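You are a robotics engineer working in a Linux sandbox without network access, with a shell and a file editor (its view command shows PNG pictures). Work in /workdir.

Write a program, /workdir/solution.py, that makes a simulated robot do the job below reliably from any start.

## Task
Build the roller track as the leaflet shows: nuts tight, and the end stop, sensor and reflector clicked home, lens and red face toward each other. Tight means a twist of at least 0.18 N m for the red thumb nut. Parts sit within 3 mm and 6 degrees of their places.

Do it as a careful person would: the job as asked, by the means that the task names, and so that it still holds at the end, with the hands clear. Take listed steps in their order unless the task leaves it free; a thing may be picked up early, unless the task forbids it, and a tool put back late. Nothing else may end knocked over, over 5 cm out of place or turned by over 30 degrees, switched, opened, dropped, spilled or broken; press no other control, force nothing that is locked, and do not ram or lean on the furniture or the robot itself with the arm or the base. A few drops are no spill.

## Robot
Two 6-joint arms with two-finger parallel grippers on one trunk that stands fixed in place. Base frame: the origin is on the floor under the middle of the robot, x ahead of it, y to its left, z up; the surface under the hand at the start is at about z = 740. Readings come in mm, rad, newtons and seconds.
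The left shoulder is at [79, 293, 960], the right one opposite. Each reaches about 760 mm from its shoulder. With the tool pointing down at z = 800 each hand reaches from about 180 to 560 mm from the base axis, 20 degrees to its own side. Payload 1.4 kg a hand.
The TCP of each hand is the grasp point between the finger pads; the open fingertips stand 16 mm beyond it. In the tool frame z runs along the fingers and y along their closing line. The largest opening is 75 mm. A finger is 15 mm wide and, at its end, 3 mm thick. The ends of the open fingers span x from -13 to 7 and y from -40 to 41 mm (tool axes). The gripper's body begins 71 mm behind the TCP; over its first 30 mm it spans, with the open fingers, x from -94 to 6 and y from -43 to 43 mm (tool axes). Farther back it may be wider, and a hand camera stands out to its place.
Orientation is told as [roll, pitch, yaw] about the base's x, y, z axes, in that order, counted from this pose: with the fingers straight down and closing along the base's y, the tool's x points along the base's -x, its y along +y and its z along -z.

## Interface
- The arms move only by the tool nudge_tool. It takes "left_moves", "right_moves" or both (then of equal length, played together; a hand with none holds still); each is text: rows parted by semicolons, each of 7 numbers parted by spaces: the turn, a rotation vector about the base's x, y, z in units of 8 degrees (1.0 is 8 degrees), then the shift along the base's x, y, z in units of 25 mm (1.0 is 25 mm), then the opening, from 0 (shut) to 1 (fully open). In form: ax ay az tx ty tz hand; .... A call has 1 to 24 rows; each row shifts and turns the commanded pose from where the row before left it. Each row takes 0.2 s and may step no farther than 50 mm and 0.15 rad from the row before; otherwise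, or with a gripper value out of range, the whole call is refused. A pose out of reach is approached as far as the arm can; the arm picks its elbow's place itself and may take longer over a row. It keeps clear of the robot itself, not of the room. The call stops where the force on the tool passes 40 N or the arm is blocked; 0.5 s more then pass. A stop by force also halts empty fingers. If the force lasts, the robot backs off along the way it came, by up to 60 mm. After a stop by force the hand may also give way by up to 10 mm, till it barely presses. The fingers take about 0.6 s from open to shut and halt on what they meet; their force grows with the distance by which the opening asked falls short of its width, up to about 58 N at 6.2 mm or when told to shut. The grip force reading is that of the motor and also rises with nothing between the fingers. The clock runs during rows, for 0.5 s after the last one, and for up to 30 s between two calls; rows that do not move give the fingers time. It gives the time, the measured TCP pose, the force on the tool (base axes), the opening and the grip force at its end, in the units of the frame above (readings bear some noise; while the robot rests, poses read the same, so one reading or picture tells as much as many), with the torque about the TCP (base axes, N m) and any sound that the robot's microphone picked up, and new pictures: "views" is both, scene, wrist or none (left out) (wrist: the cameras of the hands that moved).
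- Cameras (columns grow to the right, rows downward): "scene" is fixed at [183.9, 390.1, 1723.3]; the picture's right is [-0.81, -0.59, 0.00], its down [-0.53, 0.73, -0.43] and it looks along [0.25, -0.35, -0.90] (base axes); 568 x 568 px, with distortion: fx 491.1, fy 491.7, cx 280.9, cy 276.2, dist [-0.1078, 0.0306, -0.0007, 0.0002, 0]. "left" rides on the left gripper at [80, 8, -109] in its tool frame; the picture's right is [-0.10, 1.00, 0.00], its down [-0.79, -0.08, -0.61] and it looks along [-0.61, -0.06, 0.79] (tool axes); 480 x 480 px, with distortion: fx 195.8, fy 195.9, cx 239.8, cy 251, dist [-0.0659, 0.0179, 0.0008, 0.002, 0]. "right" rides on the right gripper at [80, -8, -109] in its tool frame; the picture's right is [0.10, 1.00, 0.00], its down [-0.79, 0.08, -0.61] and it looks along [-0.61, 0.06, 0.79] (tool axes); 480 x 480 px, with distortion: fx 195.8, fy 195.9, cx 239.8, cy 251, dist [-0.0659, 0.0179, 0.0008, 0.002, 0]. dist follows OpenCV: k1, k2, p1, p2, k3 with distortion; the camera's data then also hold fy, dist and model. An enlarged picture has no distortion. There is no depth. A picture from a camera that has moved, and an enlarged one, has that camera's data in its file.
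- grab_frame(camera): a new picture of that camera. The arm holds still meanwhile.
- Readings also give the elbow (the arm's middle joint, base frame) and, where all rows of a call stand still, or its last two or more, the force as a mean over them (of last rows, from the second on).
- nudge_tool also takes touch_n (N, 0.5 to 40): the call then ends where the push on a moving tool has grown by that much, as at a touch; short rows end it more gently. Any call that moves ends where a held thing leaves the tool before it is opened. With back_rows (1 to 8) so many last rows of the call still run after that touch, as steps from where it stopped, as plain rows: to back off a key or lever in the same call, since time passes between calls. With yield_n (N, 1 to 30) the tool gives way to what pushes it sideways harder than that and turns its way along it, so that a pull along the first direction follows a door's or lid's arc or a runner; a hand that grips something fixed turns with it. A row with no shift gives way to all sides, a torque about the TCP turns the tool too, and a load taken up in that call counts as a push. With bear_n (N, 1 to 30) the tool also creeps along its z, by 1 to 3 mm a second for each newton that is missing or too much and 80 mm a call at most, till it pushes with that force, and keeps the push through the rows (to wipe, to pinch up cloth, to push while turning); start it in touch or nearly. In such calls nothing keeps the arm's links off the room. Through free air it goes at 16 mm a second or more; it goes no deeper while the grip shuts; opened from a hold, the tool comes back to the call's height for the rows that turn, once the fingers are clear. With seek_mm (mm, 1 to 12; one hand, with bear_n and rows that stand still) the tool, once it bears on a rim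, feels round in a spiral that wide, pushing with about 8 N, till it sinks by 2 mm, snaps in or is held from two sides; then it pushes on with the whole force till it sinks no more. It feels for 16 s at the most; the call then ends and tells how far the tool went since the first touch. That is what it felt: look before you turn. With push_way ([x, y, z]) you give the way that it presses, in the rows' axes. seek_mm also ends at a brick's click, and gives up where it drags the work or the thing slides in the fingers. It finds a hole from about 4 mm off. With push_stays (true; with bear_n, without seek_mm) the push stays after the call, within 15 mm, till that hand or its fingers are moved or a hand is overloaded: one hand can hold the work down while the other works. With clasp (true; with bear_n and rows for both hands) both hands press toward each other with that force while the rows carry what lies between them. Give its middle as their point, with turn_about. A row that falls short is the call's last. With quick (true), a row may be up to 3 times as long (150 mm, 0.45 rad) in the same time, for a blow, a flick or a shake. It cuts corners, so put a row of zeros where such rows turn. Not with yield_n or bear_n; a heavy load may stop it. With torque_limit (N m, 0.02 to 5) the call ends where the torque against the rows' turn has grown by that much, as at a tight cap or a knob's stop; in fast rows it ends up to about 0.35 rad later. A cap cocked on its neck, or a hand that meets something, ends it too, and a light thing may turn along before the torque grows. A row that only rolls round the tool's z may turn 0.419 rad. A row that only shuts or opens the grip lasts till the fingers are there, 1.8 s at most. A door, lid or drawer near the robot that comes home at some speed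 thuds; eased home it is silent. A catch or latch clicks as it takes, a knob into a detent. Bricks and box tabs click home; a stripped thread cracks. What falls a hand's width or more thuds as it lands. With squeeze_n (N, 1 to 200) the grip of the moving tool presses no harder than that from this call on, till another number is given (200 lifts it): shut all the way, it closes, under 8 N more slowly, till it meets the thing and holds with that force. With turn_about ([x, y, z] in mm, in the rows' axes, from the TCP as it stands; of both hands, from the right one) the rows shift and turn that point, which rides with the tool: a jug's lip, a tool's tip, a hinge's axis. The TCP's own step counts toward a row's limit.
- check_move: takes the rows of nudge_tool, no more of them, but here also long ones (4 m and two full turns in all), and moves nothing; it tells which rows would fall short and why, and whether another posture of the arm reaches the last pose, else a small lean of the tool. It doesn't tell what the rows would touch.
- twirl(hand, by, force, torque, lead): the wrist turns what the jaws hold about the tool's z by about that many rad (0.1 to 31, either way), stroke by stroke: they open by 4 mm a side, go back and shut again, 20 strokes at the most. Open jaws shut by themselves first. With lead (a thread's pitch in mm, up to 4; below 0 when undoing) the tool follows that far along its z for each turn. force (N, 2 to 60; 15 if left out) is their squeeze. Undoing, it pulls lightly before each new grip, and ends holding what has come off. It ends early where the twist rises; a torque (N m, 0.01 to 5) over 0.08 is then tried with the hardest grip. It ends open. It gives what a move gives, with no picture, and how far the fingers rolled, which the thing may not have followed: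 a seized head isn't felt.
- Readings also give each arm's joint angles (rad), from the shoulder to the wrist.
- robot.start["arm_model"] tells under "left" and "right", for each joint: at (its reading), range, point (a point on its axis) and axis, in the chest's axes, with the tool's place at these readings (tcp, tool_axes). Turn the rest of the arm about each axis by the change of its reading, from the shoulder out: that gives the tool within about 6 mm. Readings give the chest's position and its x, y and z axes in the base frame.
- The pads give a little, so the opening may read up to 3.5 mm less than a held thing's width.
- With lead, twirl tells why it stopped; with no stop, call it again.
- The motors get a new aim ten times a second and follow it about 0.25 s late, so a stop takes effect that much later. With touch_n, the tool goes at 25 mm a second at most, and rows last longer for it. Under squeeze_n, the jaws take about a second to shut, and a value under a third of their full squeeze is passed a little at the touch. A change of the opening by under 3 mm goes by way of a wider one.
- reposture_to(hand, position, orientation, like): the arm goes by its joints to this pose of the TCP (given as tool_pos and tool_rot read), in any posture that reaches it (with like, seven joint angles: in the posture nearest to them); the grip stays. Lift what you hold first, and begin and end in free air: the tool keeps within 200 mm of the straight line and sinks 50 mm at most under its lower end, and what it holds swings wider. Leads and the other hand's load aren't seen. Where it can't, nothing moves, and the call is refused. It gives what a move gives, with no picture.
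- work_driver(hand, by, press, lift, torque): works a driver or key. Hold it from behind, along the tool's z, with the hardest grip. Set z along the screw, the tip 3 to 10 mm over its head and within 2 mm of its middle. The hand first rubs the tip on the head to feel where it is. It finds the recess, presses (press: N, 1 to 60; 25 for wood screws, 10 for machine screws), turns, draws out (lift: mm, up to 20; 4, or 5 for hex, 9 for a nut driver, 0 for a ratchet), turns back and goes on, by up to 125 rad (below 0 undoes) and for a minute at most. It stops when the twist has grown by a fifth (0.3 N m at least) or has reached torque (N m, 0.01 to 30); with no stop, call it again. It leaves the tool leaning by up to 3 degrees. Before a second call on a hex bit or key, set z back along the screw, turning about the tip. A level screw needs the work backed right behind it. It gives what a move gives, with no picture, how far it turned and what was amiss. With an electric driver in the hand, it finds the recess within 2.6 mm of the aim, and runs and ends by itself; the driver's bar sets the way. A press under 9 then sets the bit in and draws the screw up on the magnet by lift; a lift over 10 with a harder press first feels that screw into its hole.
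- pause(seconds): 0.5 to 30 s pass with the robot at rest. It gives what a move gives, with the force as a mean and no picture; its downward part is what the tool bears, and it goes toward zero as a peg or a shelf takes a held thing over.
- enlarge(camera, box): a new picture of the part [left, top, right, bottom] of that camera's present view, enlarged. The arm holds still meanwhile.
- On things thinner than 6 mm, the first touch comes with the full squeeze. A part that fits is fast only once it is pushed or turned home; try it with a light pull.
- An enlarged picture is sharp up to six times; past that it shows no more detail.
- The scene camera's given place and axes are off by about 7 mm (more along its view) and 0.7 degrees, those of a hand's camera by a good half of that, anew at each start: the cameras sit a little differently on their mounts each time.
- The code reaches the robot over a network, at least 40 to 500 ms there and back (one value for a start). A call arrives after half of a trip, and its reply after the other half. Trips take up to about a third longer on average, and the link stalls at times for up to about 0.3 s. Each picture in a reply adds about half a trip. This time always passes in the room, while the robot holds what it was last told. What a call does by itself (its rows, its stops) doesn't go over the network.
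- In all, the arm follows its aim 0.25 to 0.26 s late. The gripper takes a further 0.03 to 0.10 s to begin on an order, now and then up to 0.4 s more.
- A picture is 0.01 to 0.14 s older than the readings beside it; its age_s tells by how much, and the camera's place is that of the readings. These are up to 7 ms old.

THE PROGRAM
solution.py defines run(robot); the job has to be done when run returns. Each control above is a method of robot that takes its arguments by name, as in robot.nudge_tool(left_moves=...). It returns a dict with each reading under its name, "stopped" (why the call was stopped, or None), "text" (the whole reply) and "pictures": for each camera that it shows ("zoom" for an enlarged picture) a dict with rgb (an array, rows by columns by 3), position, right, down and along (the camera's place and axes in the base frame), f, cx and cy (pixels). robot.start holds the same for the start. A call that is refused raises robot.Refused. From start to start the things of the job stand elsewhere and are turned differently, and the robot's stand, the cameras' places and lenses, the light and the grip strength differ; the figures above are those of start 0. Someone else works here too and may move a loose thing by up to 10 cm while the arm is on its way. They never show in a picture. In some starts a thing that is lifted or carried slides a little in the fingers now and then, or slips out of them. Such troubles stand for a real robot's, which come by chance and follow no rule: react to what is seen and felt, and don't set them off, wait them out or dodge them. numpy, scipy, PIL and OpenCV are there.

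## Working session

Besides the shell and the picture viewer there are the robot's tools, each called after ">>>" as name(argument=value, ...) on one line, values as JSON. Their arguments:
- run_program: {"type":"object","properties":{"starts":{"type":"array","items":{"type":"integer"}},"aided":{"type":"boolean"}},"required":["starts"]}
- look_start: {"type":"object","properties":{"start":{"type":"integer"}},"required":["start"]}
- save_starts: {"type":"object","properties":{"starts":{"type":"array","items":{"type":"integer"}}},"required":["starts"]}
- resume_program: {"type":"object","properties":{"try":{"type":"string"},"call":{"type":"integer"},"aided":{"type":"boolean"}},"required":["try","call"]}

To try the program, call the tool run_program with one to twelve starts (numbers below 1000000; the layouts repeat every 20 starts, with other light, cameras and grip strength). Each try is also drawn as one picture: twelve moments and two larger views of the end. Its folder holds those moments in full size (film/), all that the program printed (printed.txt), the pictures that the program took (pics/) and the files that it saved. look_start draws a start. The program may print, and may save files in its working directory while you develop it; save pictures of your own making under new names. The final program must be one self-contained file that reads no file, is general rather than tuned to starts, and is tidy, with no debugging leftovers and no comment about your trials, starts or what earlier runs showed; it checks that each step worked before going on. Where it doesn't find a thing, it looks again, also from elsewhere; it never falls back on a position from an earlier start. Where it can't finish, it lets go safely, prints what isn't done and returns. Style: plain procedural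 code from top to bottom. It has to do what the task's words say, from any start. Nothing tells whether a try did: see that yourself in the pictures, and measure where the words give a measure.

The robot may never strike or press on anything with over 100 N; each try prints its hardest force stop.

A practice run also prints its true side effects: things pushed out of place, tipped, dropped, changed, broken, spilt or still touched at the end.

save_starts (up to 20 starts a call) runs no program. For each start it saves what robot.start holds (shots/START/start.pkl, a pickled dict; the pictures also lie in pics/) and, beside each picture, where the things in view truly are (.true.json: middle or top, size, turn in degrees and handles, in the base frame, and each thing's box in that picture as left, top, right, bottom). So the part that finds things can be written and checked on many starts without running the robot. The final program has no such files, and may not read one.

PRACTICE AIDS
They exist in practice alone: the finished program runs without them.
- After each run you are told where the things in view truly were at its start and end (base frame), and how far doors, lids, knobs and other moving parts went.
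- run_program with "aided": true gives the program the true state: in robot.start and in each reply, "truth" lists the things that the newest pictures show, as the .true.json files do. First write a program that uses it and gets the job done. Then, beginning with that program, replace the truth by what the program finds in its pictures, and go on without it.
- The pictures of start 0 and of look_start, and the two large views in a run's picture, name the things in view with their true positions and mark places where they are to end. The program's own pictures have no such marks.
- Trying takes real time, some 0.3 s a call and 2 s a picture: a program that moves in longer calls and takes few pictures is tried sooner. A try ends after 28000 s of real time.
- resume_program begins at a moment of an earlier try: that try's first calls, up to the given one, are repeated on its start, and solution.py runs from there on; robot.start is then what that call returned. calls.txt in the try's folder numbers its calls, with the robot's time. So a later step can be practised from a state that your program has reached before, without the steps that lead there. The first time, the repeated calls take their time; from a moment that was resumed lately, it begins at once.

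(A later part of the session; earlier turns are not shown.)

```bash
cd /workdir && cat src/c_models.py src/d_vision.py
```

```text
# ---------------------------------------------------------------- models of the things

MARK, GREEN, GREY, BLACK, BLUE, YELLOW, RED, ORANGE, WOOD, NOTHING, HAND = range(11)


def new_model():
    return {'solids': [], 'points': np.zeros((0, 3)), 'tangents': np.zeros((0, 3)), 'tubes': [], 'colours': set()}


def add_line(model, a, b, margin=0.7):
    a, b = np.array(a, float), np.array(b, float)
    length = np.linalg.norm(b - a)
    along = np.linspace(margin, length - margin, max(int(length - 2 * margin) + 1, 1))
    model['points'] = np.vstack([model['points'], a + along[:, None] * (b - a) / length])
    model['tangents'] = np.vstack([model['tangents'], np.tile((b - a) / length, (len(along), 1))])


def add_ring(model, centre, axis, radius):
    u = unit(np.cross(axis, [0.3, 0.5, 0.8]))
    v = np.cross(axis, u)
    angle = np.linspace(0, 2 * np.pi, int(max(24, 6 * radius)), endpoint=False)[:, None]
    model['points'] = np.vstack([model['points'], centre + radius * (np.cos(angle) * u + np.sin(angle) * v)])
    model['tangents'] = np.vstack([model['tangents'], np.cos(angle) * v - np.sin(angle) * u])


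def add_hull(model, corners, colour, side_colour=None):
    corners = np.array(corners, float)
    planes = np.unique(np.round(ConvexHull(corners).equations, 5), axis=0)
    colours = np.where(np.abs(planes[:, 2]) < 0.5, side_colour or colour, colour)
    centre = corners.mean(0)
    model['colours'].add(colour)
    model['solids'].append({'planes': planes, 'colours': colours, 'centre': centre, 'corners': corners,
                            'reach': np.linalg.norm(corners - centre, axis=1).max()})


def add_box(model, xs, ys, zs, colour, edges='all', side_colour=None):
    add_hull(model, [(x, y, z) for x in xs for y in ys for z in zs], colour, side_colour)
    ring = [(xs[0], ys[0]), (xs[1], ys[0]), (xs[1], ys[1]), (xs[0], ys[1])]
    for a, b in zip(ring, ring[1:] + ring[:1]):
        if edges:
            add_line(model, (*a, zs[1]), (*b, zs[1]))
        if edges == 'all':
            add_line(model, (*a, zs[0]), (*b, zs[0]))
            add_line(model, (*a, zs[0]), (*a, zs[1]))


def add_tube(model, a, b, radius, colour, rings=(0, 1), sides=True):
    a, b = np.array(a, float), np.array(b, float)
    axis, half = unit(b - a), np.linalg.norm(b - a) / 2
    model['colours'].add(colour)
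    model['solids'].append({'axis': axis, 'half': half, 'radius': radius, 'colour': colour, 'centre': (a + b) / 2,
                            'corners': np.array([a, b]), 'reach': np.hypot(half, radius)})
    for end in rings:
        add_ring(model, (a, b)[end], axis, radius)
    if sides:
        model['tubes'].append((a, b, radius))


def both(half, middle=0.0):
    return middle - half, middle + half


def add_hole(model, x, height, radius):
    for a, b in ((height - 1, height + 0.05), (1, -0.05)):
        add_tube(model, (x, 0, a), (x, 0, b), radius, MARK, rings=(1,), sides=False)


# In the plate's frame x runs toward the end stop and y away from the label; z starts at the table.
PLATE_TOP, STUD_TOP, SOCKET_TOP = 12.0, 70.0, 24.5
RAIL_HEIGHT, STRIP_HEIGHT, NUT_HEIGHT, NECK = 34.0, 12.0, 15.0, 51.0
STUD_X, STUD_Y = 125.0, 62.0
NOTCHES, ROLLER_HEIGHT = 32.0 * np.arange(-3, 4), 39.5
CRADLE_NOTCHES, CRADLE_HEIGHT = 36.0 * np.arange(-3, 4), 20.3
SOCKET_X, SOCKET_Y, SLOT_X = 64.0, 94.0, 156.0


def plate_model(near_side=GREEN):
    """Its sides mirror what lies before them."""
    model = new_model()
    add_box(model, both(169.6), both(107.5), (0, PLATE_TOP), GREY, edges='top', side_colour=GREEN)
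    model['solids'][0]['colours'][model['solids'][0]['planes'][:, 1].argmin()] = near_side
    add_box(model, (-110.2, 9.8), (-100.7, -82.8), (PLATE_TOP, PLATE_TOP + 0.1), MARK, edges='top')
    add_box(model, both(8.75, SLOT_X), both(29.55), (PLATE_TOP, SOCKET_TOP), BLACK)
    for side in (-1, 1):
        add_box(model, both(10.7, SOCKET_X), both(10.7, side * SOCKET_Y), (PLATE_TOP, SOCKET_TOP), BLACK)
        for x in both(STUD_X):
            add_tube(model, (x, side * STUD_Y, PLATE_TOP), (x, side * STUD_Y, STUD_TOP - 0.7), 2.8, GREY)
    return model


def rail_model():
    model, top = new_model(), RAIL_HEIGHT
    add_box(model, both(140), both(8), (0, 25), BLUE, edges=None)
    ends = [[(-140, 0), (-140, top)]]
    for x in NOTCHES:
        ends += [[(x - 5, top), (x - 3.1, top - 2.3), (x - 3.1, 25)], [(x + 3.1, 25), (x + 3.1, top - 2.3), (x + 5, top)]]
    ends.append([(140, top), (140, 0)])
    for start, end in zip(ends[::2], ends[1::2]):
        add_hull(model, [(x, y, z) for x, z in start + end for y in both(8)], BLUE)
    profile = sum(ends, [])
    for (x, z), (next_x, next_z) in zip(profile, profile[1:] + profile[:1]):
        add_line(model, (x, -8, z), (x, 8, z))
        for y in both(8):
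            add_line(model, (x, y, z), (next_x, y, next_z))
    for x in both(STUD_X):
        add_hole(model, x, top, 3.6)
    return model


def strip_model():
    model = new_model()
    add_box(model, both(140), both(8), (0, STRIP_HEIGHT), YELLOW)
    for x in both(STUD_X):
        add_hole(model, x, STRIP_HEIGHT, 3.7)
    return model


def roller_model(colour):
    model = new_model()
    add_tube(model, (-51.7, 0, 0), (51.7, 0, 0), 9, colour, sides=colour != GREY)    # steel mirrors what is beside it
    for side in (-1, 1):
        add_tube(model, (side * 51.7, 0, 0), (side * 67, 0, 0), 2.5, GREY, rings=(1,))
    return model


def nut_model():
    model = new_model()
    add_tube(model, (0, 0, 0), (0, 0, 5.2), 7, RED, rings=(0,))
    add_tube(model, (0, 0, 5.2), (0, 0, NUT_HEIGHT), 13, RED)
    add_hole(model, 0, NUT_HEIGHT, 3.2)
    return model


def stop_model():
    model = new_model()
    add_box(model, both(25), both(4), (0, 60), BLACK)
    return model


def sensor_model():
    """The lens looks along +x, and so points the black triangle on top."""
    model = new_model()
    add_box(model, both(5.5), both(5.5), (0, NECK), BLACK)
    add_box(model, both(11.2), both(9.5), (NECK, 77.5), YELLOW)
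    add_tube(model, (11.2, 0, 64), (14.2, 0, 64), 5.5, MARK, rings=(1,), sides=False)
    add_hull(model, [(x, y, z) for x, y in ((8, 0), (-6.5, -6.2), (-6.5, 6.2)) for z in (77, 77.6)], BLACK)
    return model


def reflector_model():
    """The red face looks along +x."""
    model = new_model()
    add_box(model, both(5.5), both(5.5), (0, NECK), BLACK)
    add_box(model, (-4.7, 5.3), both(11.4), (NECK, 80), BLACK)
    add_box(model, (5.3, 6), both(10.4), (52, 79.3), RED)
    return model


def cradle_model():
    model = new_model()
    add_box(model, both(128), both(62), (0, 4), WOOD, edges=None)
    cuts = np.r_[-128, np.add.outer(CRADLE_NOTCHES, both(3.6)).ravel(), 128]
    for ys in ((-62, -56), (56, 62)):
        add_box(model, both(128), ys, (4, 17.5), WOOD, edges=None)
        for xs in zip(cuts[::2], cuts[1::2]):
            add_box(model, xs, ys, (17.5, 23.3), WOOD, edges='top')
    return model


def holder_model():
    model = new_model()
    add_box(model, both(95), both(35), (0, 6), WOOD, edges='top', side_colour=GREEN)
    for xs, ys in ((both(9, 65), both(30)), (both(11, -5), both(11)), (both(11, -70), both(11))):
        add_box(model, xs, ys, (6, 14.4), WOOD, edges='top')
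    return model


def table_model(outline):
    model = new_model()
    add_hull(model, [(x, y, z) for x, y in outline for z in (-30, 0)], GREEN)
    return model


@lru_cache(maxsize=32)
def finger_model(opening):
    """The true outline of both fingers, in the tool's frame."""
    model = new_model()
    cuts = ((16, 5.7, -5.3, 0, 2.73), (0, 6.4, -19, 0, 5.03), (-12.6, 7.1, -28.9, 0.5, 6.77), (-45, 7.1, -54.4, 1.5, 20.2))
    for side in (-1, 1):
        rings = [[(x, side * (opening / 2 + y), z) for x, y in ((front, inner), (front, outer), (back, inner), (back, inner + 2))]
                 for z, front, back, inner, outer in cuts]
        for low, high in zip(rings, rings[1:]):
            add_hull(model, low + high, BLACK)
            for a, b in zip(low[:3], high):
                add_line(model, a, b, 0.27)
        for b in rings[0][1:3]:
            add_line(model, rings[0][0], b, 0.27)
    return model


@lru_cache(maxsize=32)
def gripper_model(opening):
    """All of the hand that can run into things."""
    model = new_model()
    model.update(solids=list(finger_model(opening)['solids']), points=finger_model(opening)['points'])
    for side in (-1, 1):
        add_box(model, (-72, 7), sorted((side * opening / 2, side * (opening / 2 + 20))), (-71, -45), BLACK)
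    add_box(model, (-94, 7), both(46), (-101, -71), BLACK)
    add_box(model, (-80, 70), both(30), (-190, -101), BLACK)
    add_box(model, both(15, 80), both(22), both(15, -109), BLACK)
    return model


@lru_cache(maxsize=32)
def hand_model(opening):
    """A generous outline of the hand, which tells what it hides."""
    model = new_model()
    for side in (-1, 1):
        corners = ((8, -1.5, 18.5), (8, 5, 18.5), (-8, -1.5, 18.5), (-8, 5, 18.5), (9, -1.5, -71), (9, 27, -50),
                   (9, 27, -71), (-80, -1.5, -71), (-80, 12, -71))
        add_hull(model, [(x, side * (opening / 2 + y), z) for x, y, z in corners], HAND)
    add_box(model, (-96, 10), both(56), (-105, -60), HAND, edges=None)
    add_tube(model, (-44, 0, -105), (-44, 0, -200), 36, HAND, rings=(), sides=False)
    return model


# ---------------------------------------------------------------- pictures

SWELL = 0.3    # by so many pixels blur may make a thing look fatter or thinner


def ramp(x, low, high):
    return np.clip((x - low) / (high - low), 0, 1)


def log_colours(rgb):
    """Greenness, warmth and brightness of each pixel."""
    r, g, b = np.moveaxis(np.log(rgb.astype(np.float32) + 5), -1, 0)
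    return g - (r + b) / 2, r - b, (r + g + b) / 3


def colour_cast(picture):
    """The camera's cast, told by the green table that fills much of the picture."""
    green, warm, light = log_colours(cv2.blur(picture['rgb'], (5, 5)))
    table = (green > 0.125) & (green < 0.45) & (np.abs(warm) < 0.5) & (light > 3.9)
    for _ in range(3):
        middle = np.median(green[table]), np.median(warm[table])
        table = (np.abs(green - middle[0]) < 0.06) & (np.abs(warm - middle[1]) < 0.1) & (light > 3.9)
    return middle[0] - 0.195, middle[1] + 0.09


def make_view(picture, cast):
    """A picture with its lens data and a soft map for each colour of the kit."""
    rgb = picture['rgb'].astype(np.float32)
    green, warm, light = log_colours(cv2.GaussianBlur(rgb, (0, 0), 0.8))
    green, warm = green - cast[0], warm - cast[1]
    maps = np.zeros((HAND + 1,) + green.shape, np.float32)
    maps[GREEN] = ramp(green, 0.06, 0.15) * ramp(warm, -0.75, -0.4) * ramp(warm, 0.6, 0.3)
    table = (maps[GREEN] > 0.9) & (light > 3.8)
    light = light - (np.percentile(light[table], 70) if table.sum() > 3000 else 4.6)
    dull = ramp(np.abs(warm), 0.6, 0.35) * ramp(green, -0.25, -0.15)
    maps[BLACK] = ramp(light, -0.45, -0.9) * dull * ramp(green, 0.22, 0.12)
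    maps[GREEN] *= 1 - maps[BLACK]
    maps[BLUE] = ramp(warm, -0.35, -0.9)
    strong = ramp(warm, 0.45, 1.0)
    hue = green / np.maximum(warm, 0.3)
    maps[YELLOW] = strong * ramp(hue, 0.14, 0.26)
    maps[RED] = ramp(warm, 0.3, 0.8) * ramp(hue, -0.08, -0.22)
    maps[ORANGE] = strong * ramp(hue, 0.26, 0.14) * ramp(hue, -0.22, -0.08) * ramp(warm, 0.7, 1.1)
    maps[WOOD] = ramp(warm, 0.12, 0.25) * ramp(warm, 1.0, 0.7) * ramp(np.abs(green - 0.03), 0.16, 0.08)
    maps[GREY] = ramp(np.abs(green), 0.15, 0.06) * ramp(np.abs(warm), 0.35, 0.2) * ramp(light, -0.9, -0.45)
    return {'rgb': rgb, 'maps': maps, 'light': light, 'f': np.array([picture['f'], picture.get('fy', picture['f'])]),
            'centre': np.array([picture['cx'], picture['cy']]), 'dist': np.array(picture.get('dist', np.zeros(5)), float),
            'size': np.array(green.shape[::-1])}


def distort(xy, dist):
    k1, k2, p1, p2, k3 = dist
    x, y = xy[..., 0], xy[..., 1]
    r2 = x * x + y * y
    gain = 1 + r2 * (k1 + r2 * (k2 + r2 * k3))
    return np.stack([x * gain + 2 * p1 * x * y + p2 * (r2 + 2 * x * x), y * gain + p1 * (r2 + 2 * y * y) + 2 * p2 * x * y], -1)


def project(view, points):
    """Pixels of points that are given in the camera's frame."""
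    xy = np.clip(points[..., :2] / np.maximum(points[..., 2:], 1e-3), -3, 3)
    return distort(xy, view['dist']) * view['f'] + view['centre']


def rays(view, pixels):
    seen = (np.asarray(pixels, float) - view['centre']) / view['f']
    xy = seen.copy()
    for _ in range(12 if view['dist'].any() else 0):
        xy = xy + 0.9 * (seen - distort(xy, view['dist']))
    return unit(np.concatenate([xy, np.ones(xy.shape[:-1] + (1,))], -1))


def inside(view, pixels, margin=3):
    return np.all((pixels > margin) & (pixels < view['size'] - 1 - margin), axis=-1)


def lookup(image, pixels):
    pixels = pixels.astype(np.float32)
    return cv2.remap(image, pixels[..., 0], pixels[..., 1], cv2.INTER_LINEAR, borderMode=cv2.BORDER_REPLICATE)


def cast_rays(directions, bodies):
    """What rays from the camera hit first: distance, colour, surface normal and body number.

    bodies are pairs of a model and its pose in the camera's frame."""
    count = len(directions)
    depth, colour = np.full(count, 1e6), np.full(count, NOTHING)
    normal, owner = np.zeros((count, 3)), np.full(count, -1)
    for number, (model, T) in enumerate(bodies):
        origin, local = inverse(T)[:3, 3], directions @ T[:3, :3]
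        for solid in model['solids']:
            to_centre = solid['centre'] - origin
            along = local @ to_centre
            near = np.nonzero((to_centre @ to_centre - along ** 2 < solid['reach'] ** 2) & (along > -solid['reach']))[0]
            if not len(near):
                continue
            d = local[near]
            if 'planes' in solid:
                n, offset = solid['planes'][:, :3], solid['planes'][:, 3]
                slope = d @ n.T
                t = -(n @ origin + offset) / np.where(np.abs(slope) < 1e-9, 1e-9, slope)
                entries = np.where(slope < 0, t, -1e9)
                face = entries.argmax(1)
                enter, leave = entries.max(1), np.where(slope >= 0, t, 1e9).min(1)
                faces, shades = n[face], solid['colours'][face]
            else:
                axis = solid['axis']
                slope, height = d @ axis, to_centre @ axis
                slope = np.where(np.abs(slope) < 1e-9, 1e-9, slope)
                flat, centre = d - slope[:, None] * axis, to_centre - height * axis
                a, b = np.maximum((flat ** 2).sum(1), 1e-12), flat @ centre
                root = b * b - a * (centre @ centre - solid['radius'] ** 2)
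                width = np.sqrt(np.maximum(root, 0)) / a
                cap, wall = height / slope - solid['half'] / np.abs(slope), b / a - width
                enter = np.maximum(cap, wall)
                leave = np.where(root > 0, np.minimum(height / slope + solid['half'] / np.abs(slope), b / a + width), -1)
                faces = np.where((cap > wall)[:, None], -np.sign(slope)[:, None] * axis, unit(flat * wall[:, None] - centre))
                shades = np.full(len(d), solid['colour'])
            hit = (enter < leave) & (enter > 0) & (enter < depth[near])
            rows = near[hit]
            depth[rows], colour[rows], owner[rows] = enter[hit], shades[hit], number
            normal[rows] = faces[hit] @ T[:3, :3].T
    return depth, colour, normal, owner


def edge_samples(view, model, T, others, spacing):
    """Points on those edges of the model that the camera sees, with the colour on either side and the side that is outside."""
    points, tangents = [model['points']], [model['tangents']]
    eye = inverse(T)[:3, 3]
    for a, b, radius in model['tubes']:
        axis, length = unit(b - a), np.linalg.norm(b - a)
        out = eye - a - ((eye - a) @ axis) * axis
        lean = radius / max(np.linalg.norm(out), radius)
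        along = np.arange(0.7, length - 0.5)[:, None]
        for sign in (1, -1):
            points.append(a + along * axis + radius * (lean * unit(out) + sign * np.sqrt(1 - lean ** 2) * np.cross(axis, unit(out))))
            tangents.append(np.tile(axis, (len(along), 1)))
    points, tangents = np.vstack(points), np.vstack(tangents)
    seen = apply(T, points)
    pixels = project(view, seen)
    step = project(view, apply(T, points + 0.1 * tangents)) - pixels
    length = np.where((seen[:, 2] > 10) & inside(view, pixels, 5), 10 * np.linalg.norm(step, axis=1), 0)
    keep = np.nonzero(np.diff(np.floor(np.cumsum(np.minimum(length, spacing)) / spacing), prepend=0) > 0)[0]
    points, tangents, seen, pixels = points[keep], tangents[keep], seen[keep], pixels[keep]
    across = unit(step[keep])[:, ::-1] * [-1, 1]
    probes = pixels + np.array([-2.5, -0.3, 0.3, 2.5])[:, None, None] * across
    depth, colour, normal, owner = cast_rays(rays(view, probes).reshape(-1, 3), [(model, T)] + others)
    depth, colour, owner = (a.reshape(4, -1) for a in (depth, colour, owner))
    normal = normal.reshape(4, -1, 3)
    distance = np.linalg.norm(seen, axis=1)
    slack = 1.5 + 4 * distance / view['f'][0]
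    clear = (depth[1:3].min(0) > distance - slack) & (depth[1:3].max(0) > distance - 0.5 * slack) & (owner[1:3] == 0).any(0)
    clear &= (colour[0] == colour[1]) & (colour[2] == colour[3]) & (colour != HAND).all(0)
    flat = ((normal[0] * normal[1]).sum(1) > 0.5) & ((normal[2] * normal[3]).sum(1) > 0.5)
    crease = flat & (((normal[1] * normal[2]).sum(1) < 0.8) | (np.abs(depth[1] - depth[2]) > 2 * slack))
    good = clear & ((colour[1] != colour[2]) | (crease & (colour[1] != GREEN) & (colour[1] != BLACK)))
    colour = np.where(np.isin(colour[1:3], (MARK, NOTHING)).any(0), MARK, colour[1:3])
    outside = (owner[1] == 0).astype(float) - (owner[2] == 0)
    return points[good], tangents[good], colour[0][good], colour[1][good], outside[good]


def colour_steps(view, places, before, after):
    """How much each place has of the colour before an edge rather than the colour after it."""
    value = np.zeros(places.shape[:2], np.float32)
    for colours, sign in ((before, 1), (after, -1)):
        for colour in np.unique(colours):
            rows = colours == colour
            value[rows] += sign * lookup(view['maps'][colour], places[rows])
    return value


def find_edges(view, pixels, across, before, after, reach):
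    """For each sample the offset (pixels) to the matching edge of the picture, and a weight."""
    span = int(reach) + 5
    offsets = np.arange(-span, span + 0.1, 0.5)
    places = pixels[:, None] + offsets[None, :, None] * across[:, None]
    sideways = 1.2 * across[:, None, ::-1] * [1, -1]
    profile = sum(lookup(view['rgb'], places + k * sideways) for k in (-1, 0, 1)) / 3
    value = colour_steps(view, places, before, after)
    step = sum(np.roll(value, k, 1) - np.roll(value, -k, 1) for k in (2, 4, 6)) / 3
    contrast = np.linalg.norm(np.roll(profile, -3, 1) - np.roll(profile, 3, 1), axis=2)
    same = before == after
    step = np.minimum(step, 1.2) * ramp(contrast, 3, 15) + 0.15 * ramp(contrast, 0, 150) * (step > 0.3)
    step[same] = 0.6 * contrast[same] / (contrast[same] + 12) if reach <= 3 else 0
    step = np.where(np.abs(offsets) <= reach, step * (1 - 0.35 * (offsets / reach) ** 2), 0)
    best, rows = step.argmax(1), np.arange(len(pixels))
    strength = step[rows, best]
    for _ in range(2):
        window = np.clip(best[:, None] + np.arange(-5, 6), 0, len(offsets) - 1)
        local = profile[rows[:, None], window] ** 2.6    # blur is even in linear light
        slope = (np.diff(local, axis=1) * unit(local[:, -1] - local[:, 0])[:, None]).sum(2)
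        slope = np.maximum(slope - 0.3 * slope.max(1, keepdims=True), 0) + 1e-6
        found = offsets[best] + (slope * np.arange(-2.25, 2.3, 0.5)).sum(1) / slope.sum(1)
        best = np.clip(np.round((found + span) * 2).astype(int), 0, len(offsets) - 1)
    return found, ramp(strength, 0.2, 0.6) * np.where(same, 0.5, 1) * inside(view, pixels + found[:, None] * across)


def edge_rows(view, T, points, tangents):
    """Pixels and normals of edge samples, and how a nudge of the body moves each along its normal."""
    seen = apply(T, points)
    pixels = project(view, seen)
    slopes = np.stack([project(view, seen + 0.01 * axis) - pixels for axis in np.eye(3)], -1) / 0.01
    across = unit(np.einsum('nij,nj->ni', slopes, tangents @ T[:3, :3].T))[:, ::-1] * [-1, 1]
    linear = np.einsum('ni,nij->nj', across, slopes)
    return pixels, across, np.hstack([linear, np.cross(seen - T[:3, 3], linear)])


def best_slide(view, pixels, across, before, after, reach):
    """The shift in the picture that best lays the model's outline on the colours."""
    rows = np.nonzero(before != after)[0]
    rows = rows[::max(1, len(rows) // 150)]
    stride = max(1.5, reach / 16)
    grid = np.mgrid[-16:17, -16:17].reshape(2, -1).T * stride
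    grid = grid[np.linalg.norm(grid, axis=1) <= reach]
    score = 0
    for sign in (-1, 1):
        places = (pixels[rows] + sign * (1.5 + stride) * across[rows])[:, None] + grid
        score = score - sign * (colour_steps(view, places, before[rows], after[rows]) * inside(view, places, 0)).mean(0)
    return grid[np.argmax(score * (1 - 0.3 * (grid ** 2).sum(1) / reach ** 2))]


def fit_model(view, model, guess, spread, others):
    """Fits a model's pose in the camera's frame, from a guess with the covariance spread.

    Gives the pose, the information that the picture alone holds about it, the middle and the number of the
    samples on the outline, the share of them that was found, that share for the worst way of moving,
    and which samples of holes and marks were found."""
    T, prior = guess, np.linalg.inv(spread)
    spacing = np.clip(len(model['points']) * view['f'][0] / np.linalg.norm(T[:3, 3]) / 150, 2.5, 4)
    failed = {'pose': guess, 'information': np.zeros((6, 6)), 'middle': guess[:3, 3], 'count': 0, 'share': 0.0, 'support': 0.0, 'marks': []}
    points, tangents, before, after, outside = edge_samples(view, model, T, others, spacing)
    if (before != after).sum() < 8:
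        return failed
    pixels, across, J = edge_rows(view, T, points, tangents)
    doubt = 2.5 * np.sqrt(np.mean(np.einsum('ni,ij,nj->n', J, spread, J)))
    if doubt > 5:
        slide = best_slide(view, pixels, across, before, after, min(1.3 * doubt, 130))
        weight = 20 / len(J) / max(1.5, doubt / 12) ** 2
        T = nudged(T, np.linalg.solve(weight * J.T @ J + prior, weight * J.T @ (across @ slide)))
    for reach in [r for r in (24, 16, 11, 8) if r < 0.6 * doubt] + [6, 4, 3, 2.5, 2]:
        if reach not in (4, 2.5):
            points, tangents, before, after, outside = edge_samples(view, model, T, others, spacing)
        if (before != after).sum() < 8:
            return failed
        pixels, across, J = edge_rows(view, T, points, tangents)
        found, weight = find_edges(view, pixels, across, before, after, reach)
        noise = max(0.35, reach / 6)
        base = weight * min(spacing / 8, 60 / max(weight.sum(), 1)) / noise ** 2
        miss = found
        for width in (3, 2, 1.5, 1, 1):
            w = base / (1 + (miss / (1.5 * noise * width)) ** 2) ** 2
            swell = w * outside / (w @ outside ** 2 + 1 / SWELL ** 2)
            weighed = J * w[:, None] - np.outer(swell, (w * outside) @ J)
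            H = weighed.T @ J
            d = np.linalg.solve(H + prior, weighed.T @ found + prior @ gap(guess, T))
            miss = found - J @ d - outside * (swell @ (found - J @ d))
        T = nudged(T, d)
    outline = before != after
    matched = (weight > 0.3) & (np.abs(miss) < 1.2)
    told = outline | (before == MARK)
    floor = 3 * np.diag(np.repeat((J ** 2).mean(0).reshape(2, 3).sum(1), 3))
    support = eigh(J[told & matched].T @ J[told & matched] + floor, J[told].T @ J[told] + floor, eigvals_only=True)[0]
    return {'pose': T, 'information': H, 'middle': apply(T, points).mean(0), 'count': int(outline.sum()),
            'share': matched[outline].mean(), 'support': support, 'marks': matched[before == MARK]}
```

```bash
cd /workdir && cat src/e_belief.py
```

```text
# ---------------------------------------------------------------- what the robot believes

# frames: for each name its parent, its pose there, its model and its six places in the covariance.
# A hand's pose follows from the joint readings, their backlash, steady offsets and a passing wobble.
frames, arms, session = {}, {}, {}
BACKLASH = np.array([35, 10, 8, 8, 10, 12]) * 1e-4
WOBBLE = 0.0028
VIEWS_KEPT = 16
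LYING = (4, 4, 0.1, 0.001, 0.001, 0.04)
TUMBLED = (2.5, 2.5, 2.5, 0.08, 0.08, 0.08)
SLIDING = np.array([0.7, 0.03, 1, 0.0005, 0.02, 0.0005])
SEATED = (0.5, 0.5, 0.15, 0.001, 0.001, 0.003)
RANGE_ERROR = 0.015


def camera_mount(hand):
    return shift(80, 8 * SIDE[hand], -109) @ rot_z(5.71 * SIDE[hand]) @ rot_y(-37.7) @ rot_z(90)


def new_slot(sigmas):
    size = len(session['cov'])
    session['cov'] = np.pad(session['cov'], (0, 6))
    session['cov'][size:, size:] = np.diag(np.square(sigmas))
    return slice(size, size + 6)


def put(name, parent, pose, sigmas, model=None):
    """Enters a thing, or enters it anew, with errors of its own."""
    if name not in frames:
        frames[name] = {'slot': new_slot(sigmas), 'model': None}
    frames[name].update(parent=parent, pose=pose, model=model or frames[name]['model'])
    slot = frames[name]['slot']
    session['cov'][slot] = session['cov'][:, slot] = 0
    doubt(name, sigmas)


def doubt(name, sigmas):
    slot = arms[name]['wobble slot'] if name in HANDS else frames[name]['slot']
    session['cov'][slot, slot] += np.diag(np.square(np.broadcast_to(sigmas, 6)))


def true_joints(hand):
    arm = arms[hand]
    return arm['read'] - arm['play'] * arm['backlash'] + arm['offsets'] + arm['wobble']


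def where(name):
    if name is None:
        return np.eye(4)
    return forward(name, true_joints(name)) if name in HANDS else where(frames[name]['parent']) @ frames[name]['pose']


def relative(name, base):
    return inverse(where(base)) @ where(name)


def carried(slopes, start, end):
    """How a nudge of the pose start moves the pose end that rides on it."""
    return np.vstack([slopes[:3] + np.cross(slopes[3:].T, end[:3, 3] - start[:3, 3]).T, slopes[3:]])


def in_axes(T):
    return np.kron(np.eye(2), T[:3, :3])


def slopes_of(name):
    """How each error in the covariance nudges a frame."""
    slopes = np.zeros((6, len(session['cov'])))
    if name in HANDS:
        arm, J = arms[name], jacobian(name, true_joints(name))[1]
        slopes[:, arm['offsets slot']], slopes[:, arm['wobble slot']], slopes[:, arm['backlash slot']] = J, J, -J * arm['play']
    elif name is not None:
        parent = frames[name]['parent']
        slopes = carried(slopes_of(parent), where(parent), where(name))
        slopes[:, frames[name]['slot']] += in_axes(where(parent))
    return slopes


def relative_slopes(name, base):
    return in_axes(where(base)).T @ (slopes_of(name) - carried(slopes_of(base), where(base), where(name)))


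def sigmas_of(name, base='table'):
    slopes = relative_slopes(name, base)
    return np.sqrt(np.abs(np.diag(slopes @ session['cov'] @ slopes.T)))


def tie(name, parent, source=None):
    """Lets a frame ride on a parent, from where it (or source) is now and with the errors of that."""
    slopes, slot = relative_slopes(source or name, parent), frames[name]['slot']
    cross = slopes @ session['cov']
    own = cross @ slopes.T
    frames[name].update(pose=relative(source or name, parent), parent=parent)
    session['cov'][slot], session['cov'][:, slot] = cross, cross.T
    session['cov'][slot, slot] = own


def confine(name, pose, free):
    """Sets a frame to this pose, but for those of its six freedoms that are marked free."""
    slot = frames[name]['slot']
    frames[name]['pose'] = nudged(pose, gap(frames[name]['pose'], pose) * free)
    session['cov'][slot] *= np.array(free)[:, None]
    session['cov'][:, slot] *= free


def absorb(slopes, information, pull):
    """The Kalman step for a measurement in information form."""
    cross = session['cov'] @ slopes.T
    gain = cross @ np.linalg.inv(np.eye(6) + information @ slopes @ cross)
    change = gain @ pull
    cov = session['cov'] - gain @ information @ cross.T
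    session['cov'] = (cov + cov.T) / 2
    for frame in frames.values():
        frame['pose'] = nudged(frame['pose'], change[frame['slot']])
    for arm in arms.values():
        for error in ('offsets', 'wobble', 'backlash'):
            arm[error] = arm[error] + change[arm[error + ' slot']]


def read_joints(reply, hand):
    T = shift(*reply[hand + '_tool_pos'])
    T[:3, :3] = Rotation.from_euler('xyz', reply[hand + '_tool_rot']).as_matrix()
    return joints_for(hand, T @ TOOL_DOWN)


def take_readings(reply):
    for sound in re.findall(r'snap|click|pop', str(reply.get('heard', ''))):
        session['clicked'] = sound != 'pop'
    for hand, arm in arms.items():
        step = read_joints(reply, hand) - arm['read']
        arm['read'] = arm['read'] + step
        arm['play'] = np.clip(arm['play'] + step / np.maximum(arm['backlash'], 0.001), -1, 1)
        arm['width'] = reply[hand + '_gripper_width']
        arm['force'] = np.array(reply[hand + '_wrist_force'])
        arm['twist'] = reply[hand + '_wrist_torque'][2]
        keep, slot = np.exp(-np.abs(step).sum() / 0.8), arm['wobble slot']
        arm['wobble'] = keep * arm['wobble']
        session['cov'][slot] *= keep
        session['cov'][:, slot] *= keep
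        doubt(hand, np.hypot(WOBBLE * np.sqrt(1 - keep ** 2), np.clip(np.abs(step), 0.0003, 0.001)))
    return reply


def begin(robot):
    frames.clear()
    session.update(robot=robot, cov=np.zeros((0, 0)), casts={}, lenses={}, views=0, fitted={}, turned={}, faced=set(), lost={})
    put('table', None, shift(0, 0, TABLE - 1), (0, 0, 3, 0, 0, 0), table_model([(200, -900), (200, 900), (1200, -900), (1200, 900)]))
    for hand in HANDS:
        q = read_joints(robot.start, hand)
        arms[hand] = {'read': q, 'aim': q, 'opening': 75.0, 'holds': None, 'astray': False, 'loaded': False, 'weight': 0.0,
                      'way': np.zeros(6), 'sag': np.zeros(6), 'stick': STICTION, 'push': np.zeros(6),
                      'play': np.zeros(6), 'offsets': np.zeros(6), 'wobble': np.zeros(6),
                      'backlash': BACKLASH, 'backlash slot': new_slot(0.6 * BACKLASH),
                      'offsets slot': new_slot([0.015, 0.015, 0.015, 0.045, 0.045, 0.045]), 'wobble slot': new_slot([WOBBLE] * 6)}
        put(hand + ' camera', hand, camera_mount(hand), (3.5, 3.5, 3.5, 0.005, 0.005, 0.005))
    take_readings(robot.start)


# ---------------------------------------------------------------- looking

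def things(kind=''):
    return [name for name, frame in frames.items() if frame['model'] and name != 'table' and name.startswith(kind)]


def arm_bodies(hand, q, with_links=True):
    """Models and poses of the parts of an arm that can hide things."""
    T, points = chain(hand, q)[:2]
    links = new_model()
    for a, b in (*zip(points[1:4], points[2:5]), apply(T, [(90, 0, -100), (-44, 0, -150)])) if with_links else ():
        add_tube(links, a, b, 45, HAND, rings=(), sides=False)
    return [(hand_model(arms[hand]['width']), T), (links, np.eye(4))]


def view_from(hand, picture):
    """A view of a picture that a hand's camera has just taken; the place of the camera becomes a frame of its own."""
    view = make_view(picture, session['casts'][hand])
    session['views'] += 1
    frame = f"view {session['views'] % VIEWS_KEPT}"
    put(frame, None, np.eye(4), np.zeros(6))
    tie(frame, None, hand + ' camera')
    to_camera = inverse(where(frame))
    view.update(hand=hand, frame=frame,
                bodies=[(model, to_camera @ T) for side in HANDS for model, T in arm_bodies(side, true_joints(side), side != hand)])
    return view


def snap(hand):
    picture = session['robot'].grab_frame(camera=hand)['pictures'][hand]
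    if hand not in session['casts']:
        session['casts'][hand] = colour_cast(picture)
    view = view_from(hand, picture)
    session['lenses'][hand] = {'frame': hand + ' camera', **{key: view[key] for key in ('f', 'centre', 'dist', 'size')}}
    return view


def pixels_of(view, name, points):
    """Where a view shows points of a frame; those behind the camera are left out."""
    seen = apply(relative(name, view['frame']), points)
    return project(view, seen[seen[:, 2] > 0.3 * np.linalg.norm(seen, axis=1)])


def zoom(hand, name, margin=12):
    """An enlarged view of a thing, or None if it is out of the camera's sight."""
    lens = session['lenses'][hand]
    pixels = pixels_of(lens, name, frames[name]['model']['points'])
    pixels = pixels[inside(lens, pixels)]
    if not len(pixels):
        return None
    half = np.clip(np.ptp(pixels, axis=0).max() / 2 + margin, 40, 200)
    middle = np.clip((pixels.min(0) + pixels.max(0)) / 2, half, lens['size'] - half)
    box = [int(round(v)) for v in (*(middle - half), *(middle + half))]
    return view_from(hand, session['robot'].enlarge(camera=hand, box=box)['pictures']['zoom'])


def surroundings(view, name):
    """What else the view shows.  Fingers that hold the thing are given by their true outline."""
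    to_camera, holder = inverse(where(view['frame'])), frames[name]['parent']
    bodies = [(frames[thing]['model'], to_camera @ where(thing)) for thing in things() + ['table'] if thing != name]
    if holder in HANDS and holder != view['hand']:
        return bodies + [(gripper_model(arms[holder]['width']), to_camera @ where(holder))] + view['bodies'][2 * (holder == 'left'):][:2]
    return bodies + view['bodies']


def try_fit(view, name, model=None, others=None, slack=0.0):
    """Fits a thing in a view, without believing the result yet; slack (mm) widens the search."""
    guess, slopes = relative(name, view['frame']), relative_slopes(name, view['frame'])
    pixel = np.linalg.norm(guess[:3, 3]) / view['f'][0]
    search = 2 * slopes @ session['cov'] @ slopes.T + np.diag(np.repeat([0.5 * pixel, 0.002], 3) ** 2)
    if slack:
        loose = slopes[:, frames[name]['slot']] * slack * play_of(name)
        search += loose @ loose.T
    fit = fit_model(view, model or frames[name]['model'], guess, search, surroundings(view, name) if others is None else others)
    move = gap(fit['pose'], guess)
    errors = np.diag(np.repeat([0.05 + 0.1 * pixel, 0.0007], 3) ** 2)
    errors[:3, :3] += RANGE_ERROR ** 2 * np.outer(fit['middle'], fit['middle'])
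    soften = np.linalg.inv(np.eye(6) + fit['information'] @ errors)
    return {**fit, 'information': soften @ fit['information'], 'pull': soften @ (fit['information'] + np.linalg.inv(search)) @ move,
            'surprise': move @ np.linalg.solve(search, move), 'merit': fit['share'] + fit['support'], 'slack': slack}


def play_of(name):
    """The ways in which a thing may have shifted, for each mm."""
    parent = frames[name]['parent']
    return SLIDING if parent in HANDS else np.array([1, 1, 0, 0, 0, 0.004]) if parent == 'table' else np.repeat([1, 0.004], 3)


def measure(view, name, blame=None, slacks=(4, 10)):
    """Fits a thing in a view and takes the result over.  None: not in sight; False: not where expected.

    A surprise is laid on the thing, or on the frame blame."""
    fixed = name in session['fitted']
    if fixed:
        put(name, 'plate', session['fitted'][name], SEATED)
    fit = try_fit(view, name)
    for slack in () if frames[name]['parent'] == 'plate' else slacks:
        if fit['count'] >= 10 and fit['merit'] < 1.45:
            wider = try_fit(view, name, slack=slack)
            fit = wider if wider['merit'] > fit['merit'] + 0.2 and wider['count'] > 0.6 * fit['count'] else fit
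    note('fit', view, name, fit)
    if fit['count'] < 10:
        return None
    if fit['share'] < 0.6 or fit['support'] < 0.3 or (fixed and fit['surprise'] > 20):
        return False
    if fit['surprise'] > 20 or fit['slack']:
        doubt(blame or name, (fit['slack'] + np.sqrt(fit['surprise'] / 10)) * play_of(name))
    absorb(relative_slopes(name, view['frame']), fit['information'], fit['pull'])
    return True


def likeness(view, model, T, colour):
    """How well the head of a post at the pose T in the camera's frame tells where this colour shows and where not: 1 at best."""
    outline = project(view, apply(T, model['points'][model['points'][:, 2] > NECK]))
    low, high = np.maximum(outline.min(0), 0), np.minimum(outline.max(0), view['size'] - 1)
    pixels = np.stack(np.meshgrid(*np.linspace(low, high, 60).T), -1).reshape(-1, 2)
    directions = rays(view, pixels)
    depth, shown, _, owner = cast_rays(directions, [(model, T)] + view['bodies'])
    head = (owner == 0) & (shown != MARK) & (apply(inverse(T), directions * depth[:, None])[:, 2] > NECK)
    wrong = np.abs(lookup(view['maps'][colour], pixels[None])[0] - (shown == colour))
    return 1 - sum(wrong[group].sum() / (group.sum() + 40) for group in (head & (shown == colour), head & (shown != colour)))


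def measure_fingers(view):
    """Ties the camera to the fingers that it sees."""
    hand = view['hand']
    fit = try_fit(view, hand, finger_model(arms[hand]['width']), [])
    if fit['share'] > 0.7:
        absorb(relative_slopes(hand, view['frame']), fit['information'], fit['pull'])
```

```bash
cd /workdir && cat src/f_motion.py
```

```text
# ---------------------------------------------------------------- moving

STICTION = np.array([5, 14, 10, 7, 8, 8]) * 1e-3
STIFFNESS = np.array([80, 80, 80, 10, 10, 10]) * 1e3
SCATTER = np.array([25, 40, 40, 30, 25, 30]) * 1e-4
JOINT_STEP = np.array([0.09, 0.08, 0.09, 0.12, 0.12, 0.4])
TRAVEL_HEIGHT = 125.0


class Trouble(Exception):
    """A step did not work out."""


def tool_pose(position, heading=0.0, pitch=0.0, roll=0.0):
    """Fingers down, then leaning forward by pitch, with forward turned to heading."""
    return shift(*position) @ rot_z(heading) @ rot_y(-pitch) @ rot_z(roll) @ TOOL_DOWN


def strain(hand, T):
    """How awkward a tool pose (or each of a stack) is for an arm: about 0 to 3, infinite where out of reach.

    An arm with a sagging wrist tends to swing when it is nearly straight; such a pose is the last resort."""
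    q = joints_for(hand, T) - arms[hand]['offsets']
    base, elbow, yaw = q[..., 0], q[..., 2], q[..., 4]
    calm = 0.45 + 0.25 * ramp(arms[hand]['offsets'][3], 0.03, 0.075)
    spare = np.minimum(q - JOINT_LOW, JOINT_HIGH - q)[..., [1, 3, 4, 5]].min(-1)
    off_trunk = T[..., 0, 3] - 190 * T[..., 0, 2] - 235 + 0.6 * np.maximum(T[..., 2, 3] - 790, 0)
    cost = 2 * ramp(elbow, 1.1, calm) ** 2 + 60 * np.maximum(calm - elbow, 0) + ramp(elbow, 2.2, 2.8) + ramp(spare, 0.3, 0.06)
    cost = cost + 0.3 * np.abs(yaw - np.pi / 2) + ramp(base, 0.7, 1.25) + ramp(off_trunk, 35, 0)
    return np.where((elbow < 0.45) | (elbow > 2.8) | (spare < 0.06) | (np.abs(base) > 1.25) | (off_trunk < 0), np.inf, cost)


def toward_shoulder(hand, T):
    return unit(np.array([60, 300 * SIDE[hand], T[2, 3]]) - T[:3, 3])


def raised(hand, T, height):
    """The tool pose T lifted, and drawn in, leant or rolled back as far as the arm's reach demands."""
    back, unroll = toward_shoulder(hand, T), SIDE[hand] * np.sign(joints_for(hand, T)[5])
    for step in range(30):
        for lean, roll in ((0, 0), (step, 0), (step, step)):
            pose = nudged(T, np.r_[height * UP + 5 * step * back, 0.01 * lean * np.cross(UP, back)]) @ rot_z(roll * unroll)
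            if strain(hand, pose) < 2.6 + 0.05 * step:
                return pose
    return shift(*height * (UP + back)) @ T


def line(hand, start, goal):
    """Joint angles along a straight line of the tool."""
    d = gap(goal, start)
    count = int(np.linalg.norm(d[:3]) / 8 + np.linalg.norm(d[3:]) / 0.05) + 1
    return [joints_for(hand, nudged(start, d * k / count)) for k in range(1, count + 1)]


def paced(hand, path, speed, rate):
    """The path from the present joints on, cut into rows that the arm can follow; speed and rate are in mm and rad a row."""
    corners = np.array([true_joints(hand), *path])
    fine = np.vstack([np.linspace(a, b, int(np.abs(b - a).max() / 0.03) + 1, endpoint=False)
                      for a, b in zip(corners, corners[1:])] + [corners[-1]])
    poses = [forward(hand, q) for q in fine]
    steps = np.array([gap(b, a) for a, b in zip(poses, poses[1:])])
    slow = np.where(fine[1:, 2] < 0.9, 0.6, 1)
    cost = np.max([np.linalg.norm(steps[:, :3], axis=1) / speed, np.linalg.norm(steps[:, 3:], axis=1) / rate,
                   np.abs(np.diff(fine, axis=0) / JOINT_STEP).max(1) / slow], axis=0)
    clock = np.r_[0, np.cumsum(cost + 1e-9)]
    count = int(clock[-1]) + 1 + (clock[-1] > 0.5) + (clock[-1] > 3)
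    shares = np.minimum(np.minimum(np.arange(1, count + 1) * 0.5, np.arange(count, 0, -1) * 0.4), 1)
    times = np.cumsum(shares) / shares.sum() * clock[-1]
    return np.stack([np.interp(times, clock, fine[:, j]) for j in range(6)], 1)


def weight_lead(hand, q):
    return arms[hand]['weight'] * jacobian(hand, q)[1][2] / STIFFNESS


def aims_for(hand, rows, push):
    """The commands that take the true joints through these rows, against stiction and backlash, and build up a push."""
    arm, aims = arms[hand], []
    moved_to, aim = true_joints(hand), arm['aim'] - arm['push']
    for k, q in enumerate(rows, 1):
        moving = np.abs(q - moved_to) > 0.0006
        arm['way'] = np.where(moving, np.sign(q - moved_to), 0 if arm['loaded'] else arm['way'])
        fresh = q - arm['offsets'] - arm['wobble'] + arm['sag'] + weight_lead(hand, q)
        fresh += np.where(moving, arm['way'] * (arm['stick'] + arm['backlash']), arm['play'] * arm['backlash'])
        aim = np.where(moving | arm['loaded'], fresh, aim)
        moved_to, arm['loaded'] = np.where(moving, q, moved_to), False
        aims.append(aim + arm['push'] + (push - arm['push']) * k / len(rows))
    arm['push'] = push
    return aims


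def rows_for(hand, aims, opening=None, quick=False):
    arm, rows = arms[hand], []
    opening = arm['opening'] if opening is None else opening
    for aim in aims:
        aim = np.clip(aim, JOINT_LOW + [0, 0, 0.12, 0, 0, 0], JOINT_HIGH)
        d = gap(forward(hand, aim), forward(hand, arm['aim']))
        parts = int(max(np.linalg.norm(d[:3]) / 49, np.linalg.norm(d[3:]) / (0.44 if quick else 0.148))) + 1
        rows += [np.r_[np.degrees(d[3:]) / 8 / parts, d[:3] / 25 / parts, opening / 75]] * parts
        arm['aim'] = aim
    return rows


def lose_aim(hand):
    """The robot has shifted its command by itself, to about where the tool is."""
    arms[hand].update(aim=arms[hand]['read'], push=np.zeros(6), astray=True)


def restate_aim(hand):
    """Gives the command outright, which rows cannot do."""
    q = arms[hand]['aim']
    T = forward(hand, q) @ TOOL_DOWN
    try:
        reply = take_readings(session['robot'].reposture_to(hand=hand, position=T[:3, 3].tolist(), like=np.insert(q, 2, 0).tolist(),
                                                            orientation=Rotation.from_matrix(T[:3, :3]).as_euler('xyz').tolist()))
    except session['robot'].Refused:
        return
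    arms[hand]['astray'] = False
    if reply['stopped']:
        lose_aim(hand)


def take_back(hand, rows):
    """These rows were not played after all."""
    T = forward(hand, arms[hand]['aim'])
    for row in rows[::-1]:
        T = nudged(T, -np.r_[25 * row[3:6], np.radians(8 * row[:3])])
    arms[hand].update(aim=joints_for(hand, T), astray=True, loaded=True)


def has_slipped_out(hand):
    return arms[hand]['holds'] and arms[hand]['width'] < arms[hand]['grip']['width'] - 5.5


def play(rows, **options):
    """Sends rows for one hand or both."""
    count = max(len(r) for r in rows.values())
    rows = {hand: r + [np.r_[np.zeros(6), r[-1][6]]] * (count - len(r)) for hand, r in rows.items()}
    for first in range(0, count, 24):
        texts = {hand + '_moves': ';'.join(' '.join(f'{v:.5f}' for v in row) for row in r[first:first + 24])
                 for hand, r in rows.items()}
        try:
            reply = take_readings(session['robot'].nudge_tool(**texts, **options))
        except session['robot'].Refused as refusal:
            for hand in rows:
                take_back(hand, rows[hand][first:])
            raise Trouble(f'a move was refused: {refusal}') from None
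        short = re.search(r'out of reach.*?row (\d+)', reply['text'])
        for hand in rows:
            arms[hand]['opening'] = 75 * rows[hand][0][6]
            if reply['stopped']:
                lose_aim(hand)
            elif short:
                take_back(hand, rows[hand][first + int(short[1]) - 1:])
        if short or reply['stopped']:
            raise Trouble('the arm did not get there: ' + (reply['stopped'] or short[0]))
        if any(has_slipped_out(hand) for hand in HANDS):
            raise Trouble('a part has slipped out')


def learn_lag(hand, before, goal):
    """Learns from an arrival in free air how far each joint stays behind its command."""
    arm = arms[hand]
    if arm['astray'] or np.linalg.norm(gap(where(hand), forward(hand, goal)).reshape(2, 3), axis=1) @ (1, 100) > 9:
        arm.update(aim=arm['aim'] - arm['sag'], sag=np.zeros(6))
        restate_aim(hand)
        return
    short = np.clip(goal - true_joints(hand), -0.015, 0.015) * (np.abs(goal - before) > 0.0006)
    arm['sag'] = np.clip(arm['sag'] + (0.25 + 0.4 * ramp(np.abs(goal - before).sum(), 0.1, 1)) * short, -0.02, 0.02)
    arm['stick'] = np.clip(arm['stick'] + 0.15 * short * arm['way'], 0.3 * STICTION, 2.5 * STICTION)


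def follow(paths, speed=36, opening=None, pushes=None, rate=0.11):
    """Takes hands along joint paths.  Where they touch something, pushes gives what each joint is to lead by."""
    rows, before, quick = {}, {}, rate > 0.14
    for hand, path in paths.items():
        before[hand] = true_joints(hand)
        aims = aims_for(hand, paced(hand, path, speed, rate), pushes[hand] if pushes else np.zeros(6))
        rows[hand] = rows_for(hand, aims + aims[-1:], opening, quick)
        arms[hand]['loaded'] = bool(pushes)
    play(rows, **({'quick': True} if quick else {}))
    for hand, path in paths.items():
        note('arrive', hand, before[hand], path[-1], pushes)
        if not pushes:
            learn_lag(hand, before[hand], path[-1])


def push_for(hand, force, point=None):
    """What the joints have to lead by for the tool to push with this force at a point."""
    T, J = jacobian(hand, true_joints(hand))
    lever = np.zeros(3) if point is None else point - T[:3, 3]
    return J.T @ np.r_[force, np.cross(lever, force)] / STIFFNESS


def slide(hand, goal, speed=12, force=None, point=None):
    follow({hand: line(hand, where(hand), goal)}, speed, pushes=None if force is None else {hand: push_for(hand, force, point)})


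def settle(hand, goal, points, tolerance, upright=0.4, tries=4):
    """Brings points that ride on the tool to where the tool pose goal has them.  Tells whether they are there.

    A joint that breaks loose overshoots a little, so as few joints are moved as will do."""
    weights = np.r_[1, 1, upright, 25, 25, 25]
    for attempt in range(tries + 1):
        q = true_joints(hand)
        T, J = jacobian(hand, q)
        misses = np.array([weights * gap(goal @ shift(*point), T @ shift(*point)) for point in points])
        close = np.linalg.norm(misses, axis=1).max() < tolerance
        if close or attempt == tries:
            return close
        slopes, best = np.vstack([weights[:, None] * carried(J, T, T @ shift(*point)) for point in points]), np.inf
        for chosen in list(product((0, 1), repeat=6))[1:]:
            A = slopes * chosen
            step = np.linalg.solve(A.T @ A + 100 * np.eye(6), A.T @ misses.ravel())
            expected = np.sum((misses.ravel() - A @ step) ** 2) + np.sum((A * SCATTER) ** 2)
            if expected < best and np.abs(step) @ chosen > 0.0007:
                best, aim = expected, q + step
        follow({hand: [aim]}, 12)


def relax(hands):
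    follow({hand: [true_joints(hand)] for hand in hands}, pushes={hand: np.zeros(6) for hand in hands})


def set_fingers(openings, **options):
    play({hand: rows_for(hand, [arms[hand]['aim']] * 2, opening) for hand, opening in openings.items()}, **options)


def out_of(T, length):
    """The tool pose T drawn upward in the plane of the pads."""
    return shift(*length * unit(UP - T[2, 1] * T[:3, 1])) @ T


def at_travel_height(hand, T):
    points = [(0, 0, 18), (95, 0, -94), (95, 0, -124)]
    if arms[hand]['holds']:
        points = np.vstack([points, apply(relative(arms[hand]['holds'], hand), frames[arms[hand]['holds']]['model']['points'])])
    return raised(hand, T, max(0, TABLE + TRAVEL_HEIGHT - apply(T, points)[:, 2].min()))


def route(hand, goal):
    """A path to a tool pose: straight if that is close by, else up, across and down."""
    now = where(hand)
    d = gap(goal, now)
    if np.linalg.norm(d[:2]) < 25 and np.abs(joints_for(hand, goal) - true_joints(hand))[4:].max() < 0.25:
        return line(hand, now, goal)
    top = at_travel_height(hand, goal)
    return line(hand, now, at_travel_height(hand, now)) + [joints_for(hand, top)] + line(hand, top, goal)


def rest_pose(hand):
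    return tool_pose((300, 450 * SIDE[hand], 960), 20 * SIDE[hand], 10)


def stand_aside(hand):
    if np.linalg.norm(gap(rest_pose(hand), where(hand))[:3]) > 40:
        follow({hand: route(hand, rest_pose(hand))})


def other(hand):
    return HANDS[hand == 'left']


def skeleton(hand, q):
    """Points along an arm and through its hand."""
    T, joints = chain(hand, q)[:2]
    corners = np.vstack([joints[2:5], apply(T, [(-44, 0, -90), (0, 0, 0), (80, 0, -109)])])
    return np.vstack([np.linspace(a, b, 7) for a, b in zip(corners, corners[1:])])


def travel(hand, goal, opening=None):
    stand_aside(other(hand))
    follow({hand: route(hand, goal)}, opening=opening)


def reach_of(hand, point):
    return np.hypot(point[0] - 60, point[1] - 300 * SIDE[hand])


def reach_to(point):
    return min(reach_of(hand, point) for hand in HANDS)


def camera_poses(hand, target, dips, distances):
    """Places of a hand's camera, and its tool poses in free air, from which the target shows above the fingertips."""
    poses = np.array([tool_pose(target - distance * (rot_z(heading) @ rot_y(dip))[:3, 0], heading, 90 - dip, roll)
                      for heading in range(0, 360, 15) for dip in dips for distance in distances for roll in (0, 45, -45)])
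    eyes, poses = poses[:, :3, 3], poses @ rot_y(12) @ shift(-80, 0, 109)
    usable = (poses[:, 2, 3] > TABLE + TRAVEL_HEIGHT + 18) & (eyes[:, 0] > 200) & (strain(hand, poses) < 1.5)
    return eyes[usable], poses[usable]


def viewpoints(target, count):
    """The nearer hand, and tool poses from which it looks down on the target from different sides."""
    hand = min(HANDS, key=lambda hand: reach_of(hand, target) + 200 * bool(arms[hand]['holds']))
    eyes, poses = camera_poses(hand, target, (30, 38, 46, 55, 65, 78), (290, 350, 430, 520))
    ways, apart, chosen = unit(eyes - target), 0.7, []
    merits = ways[:, 2] - np.linalg.norm(eyes - target, axis=1) / 900 - 0.2 * strain(hand, poses)
    merits += np.random.default_rng(session['views']).uniform(0, 0.15, len(poses))    # a second look comes from elsewhere
    for _ in range(count if len(poses) else 0):
        chosen.append(np.argmax(merits + 1.5 * apart))
        apart = np.minimum(apart, np.linalg.norm(ways - ways[chosen[-1]], axis=1))
    return hand, poses[chosen]
```

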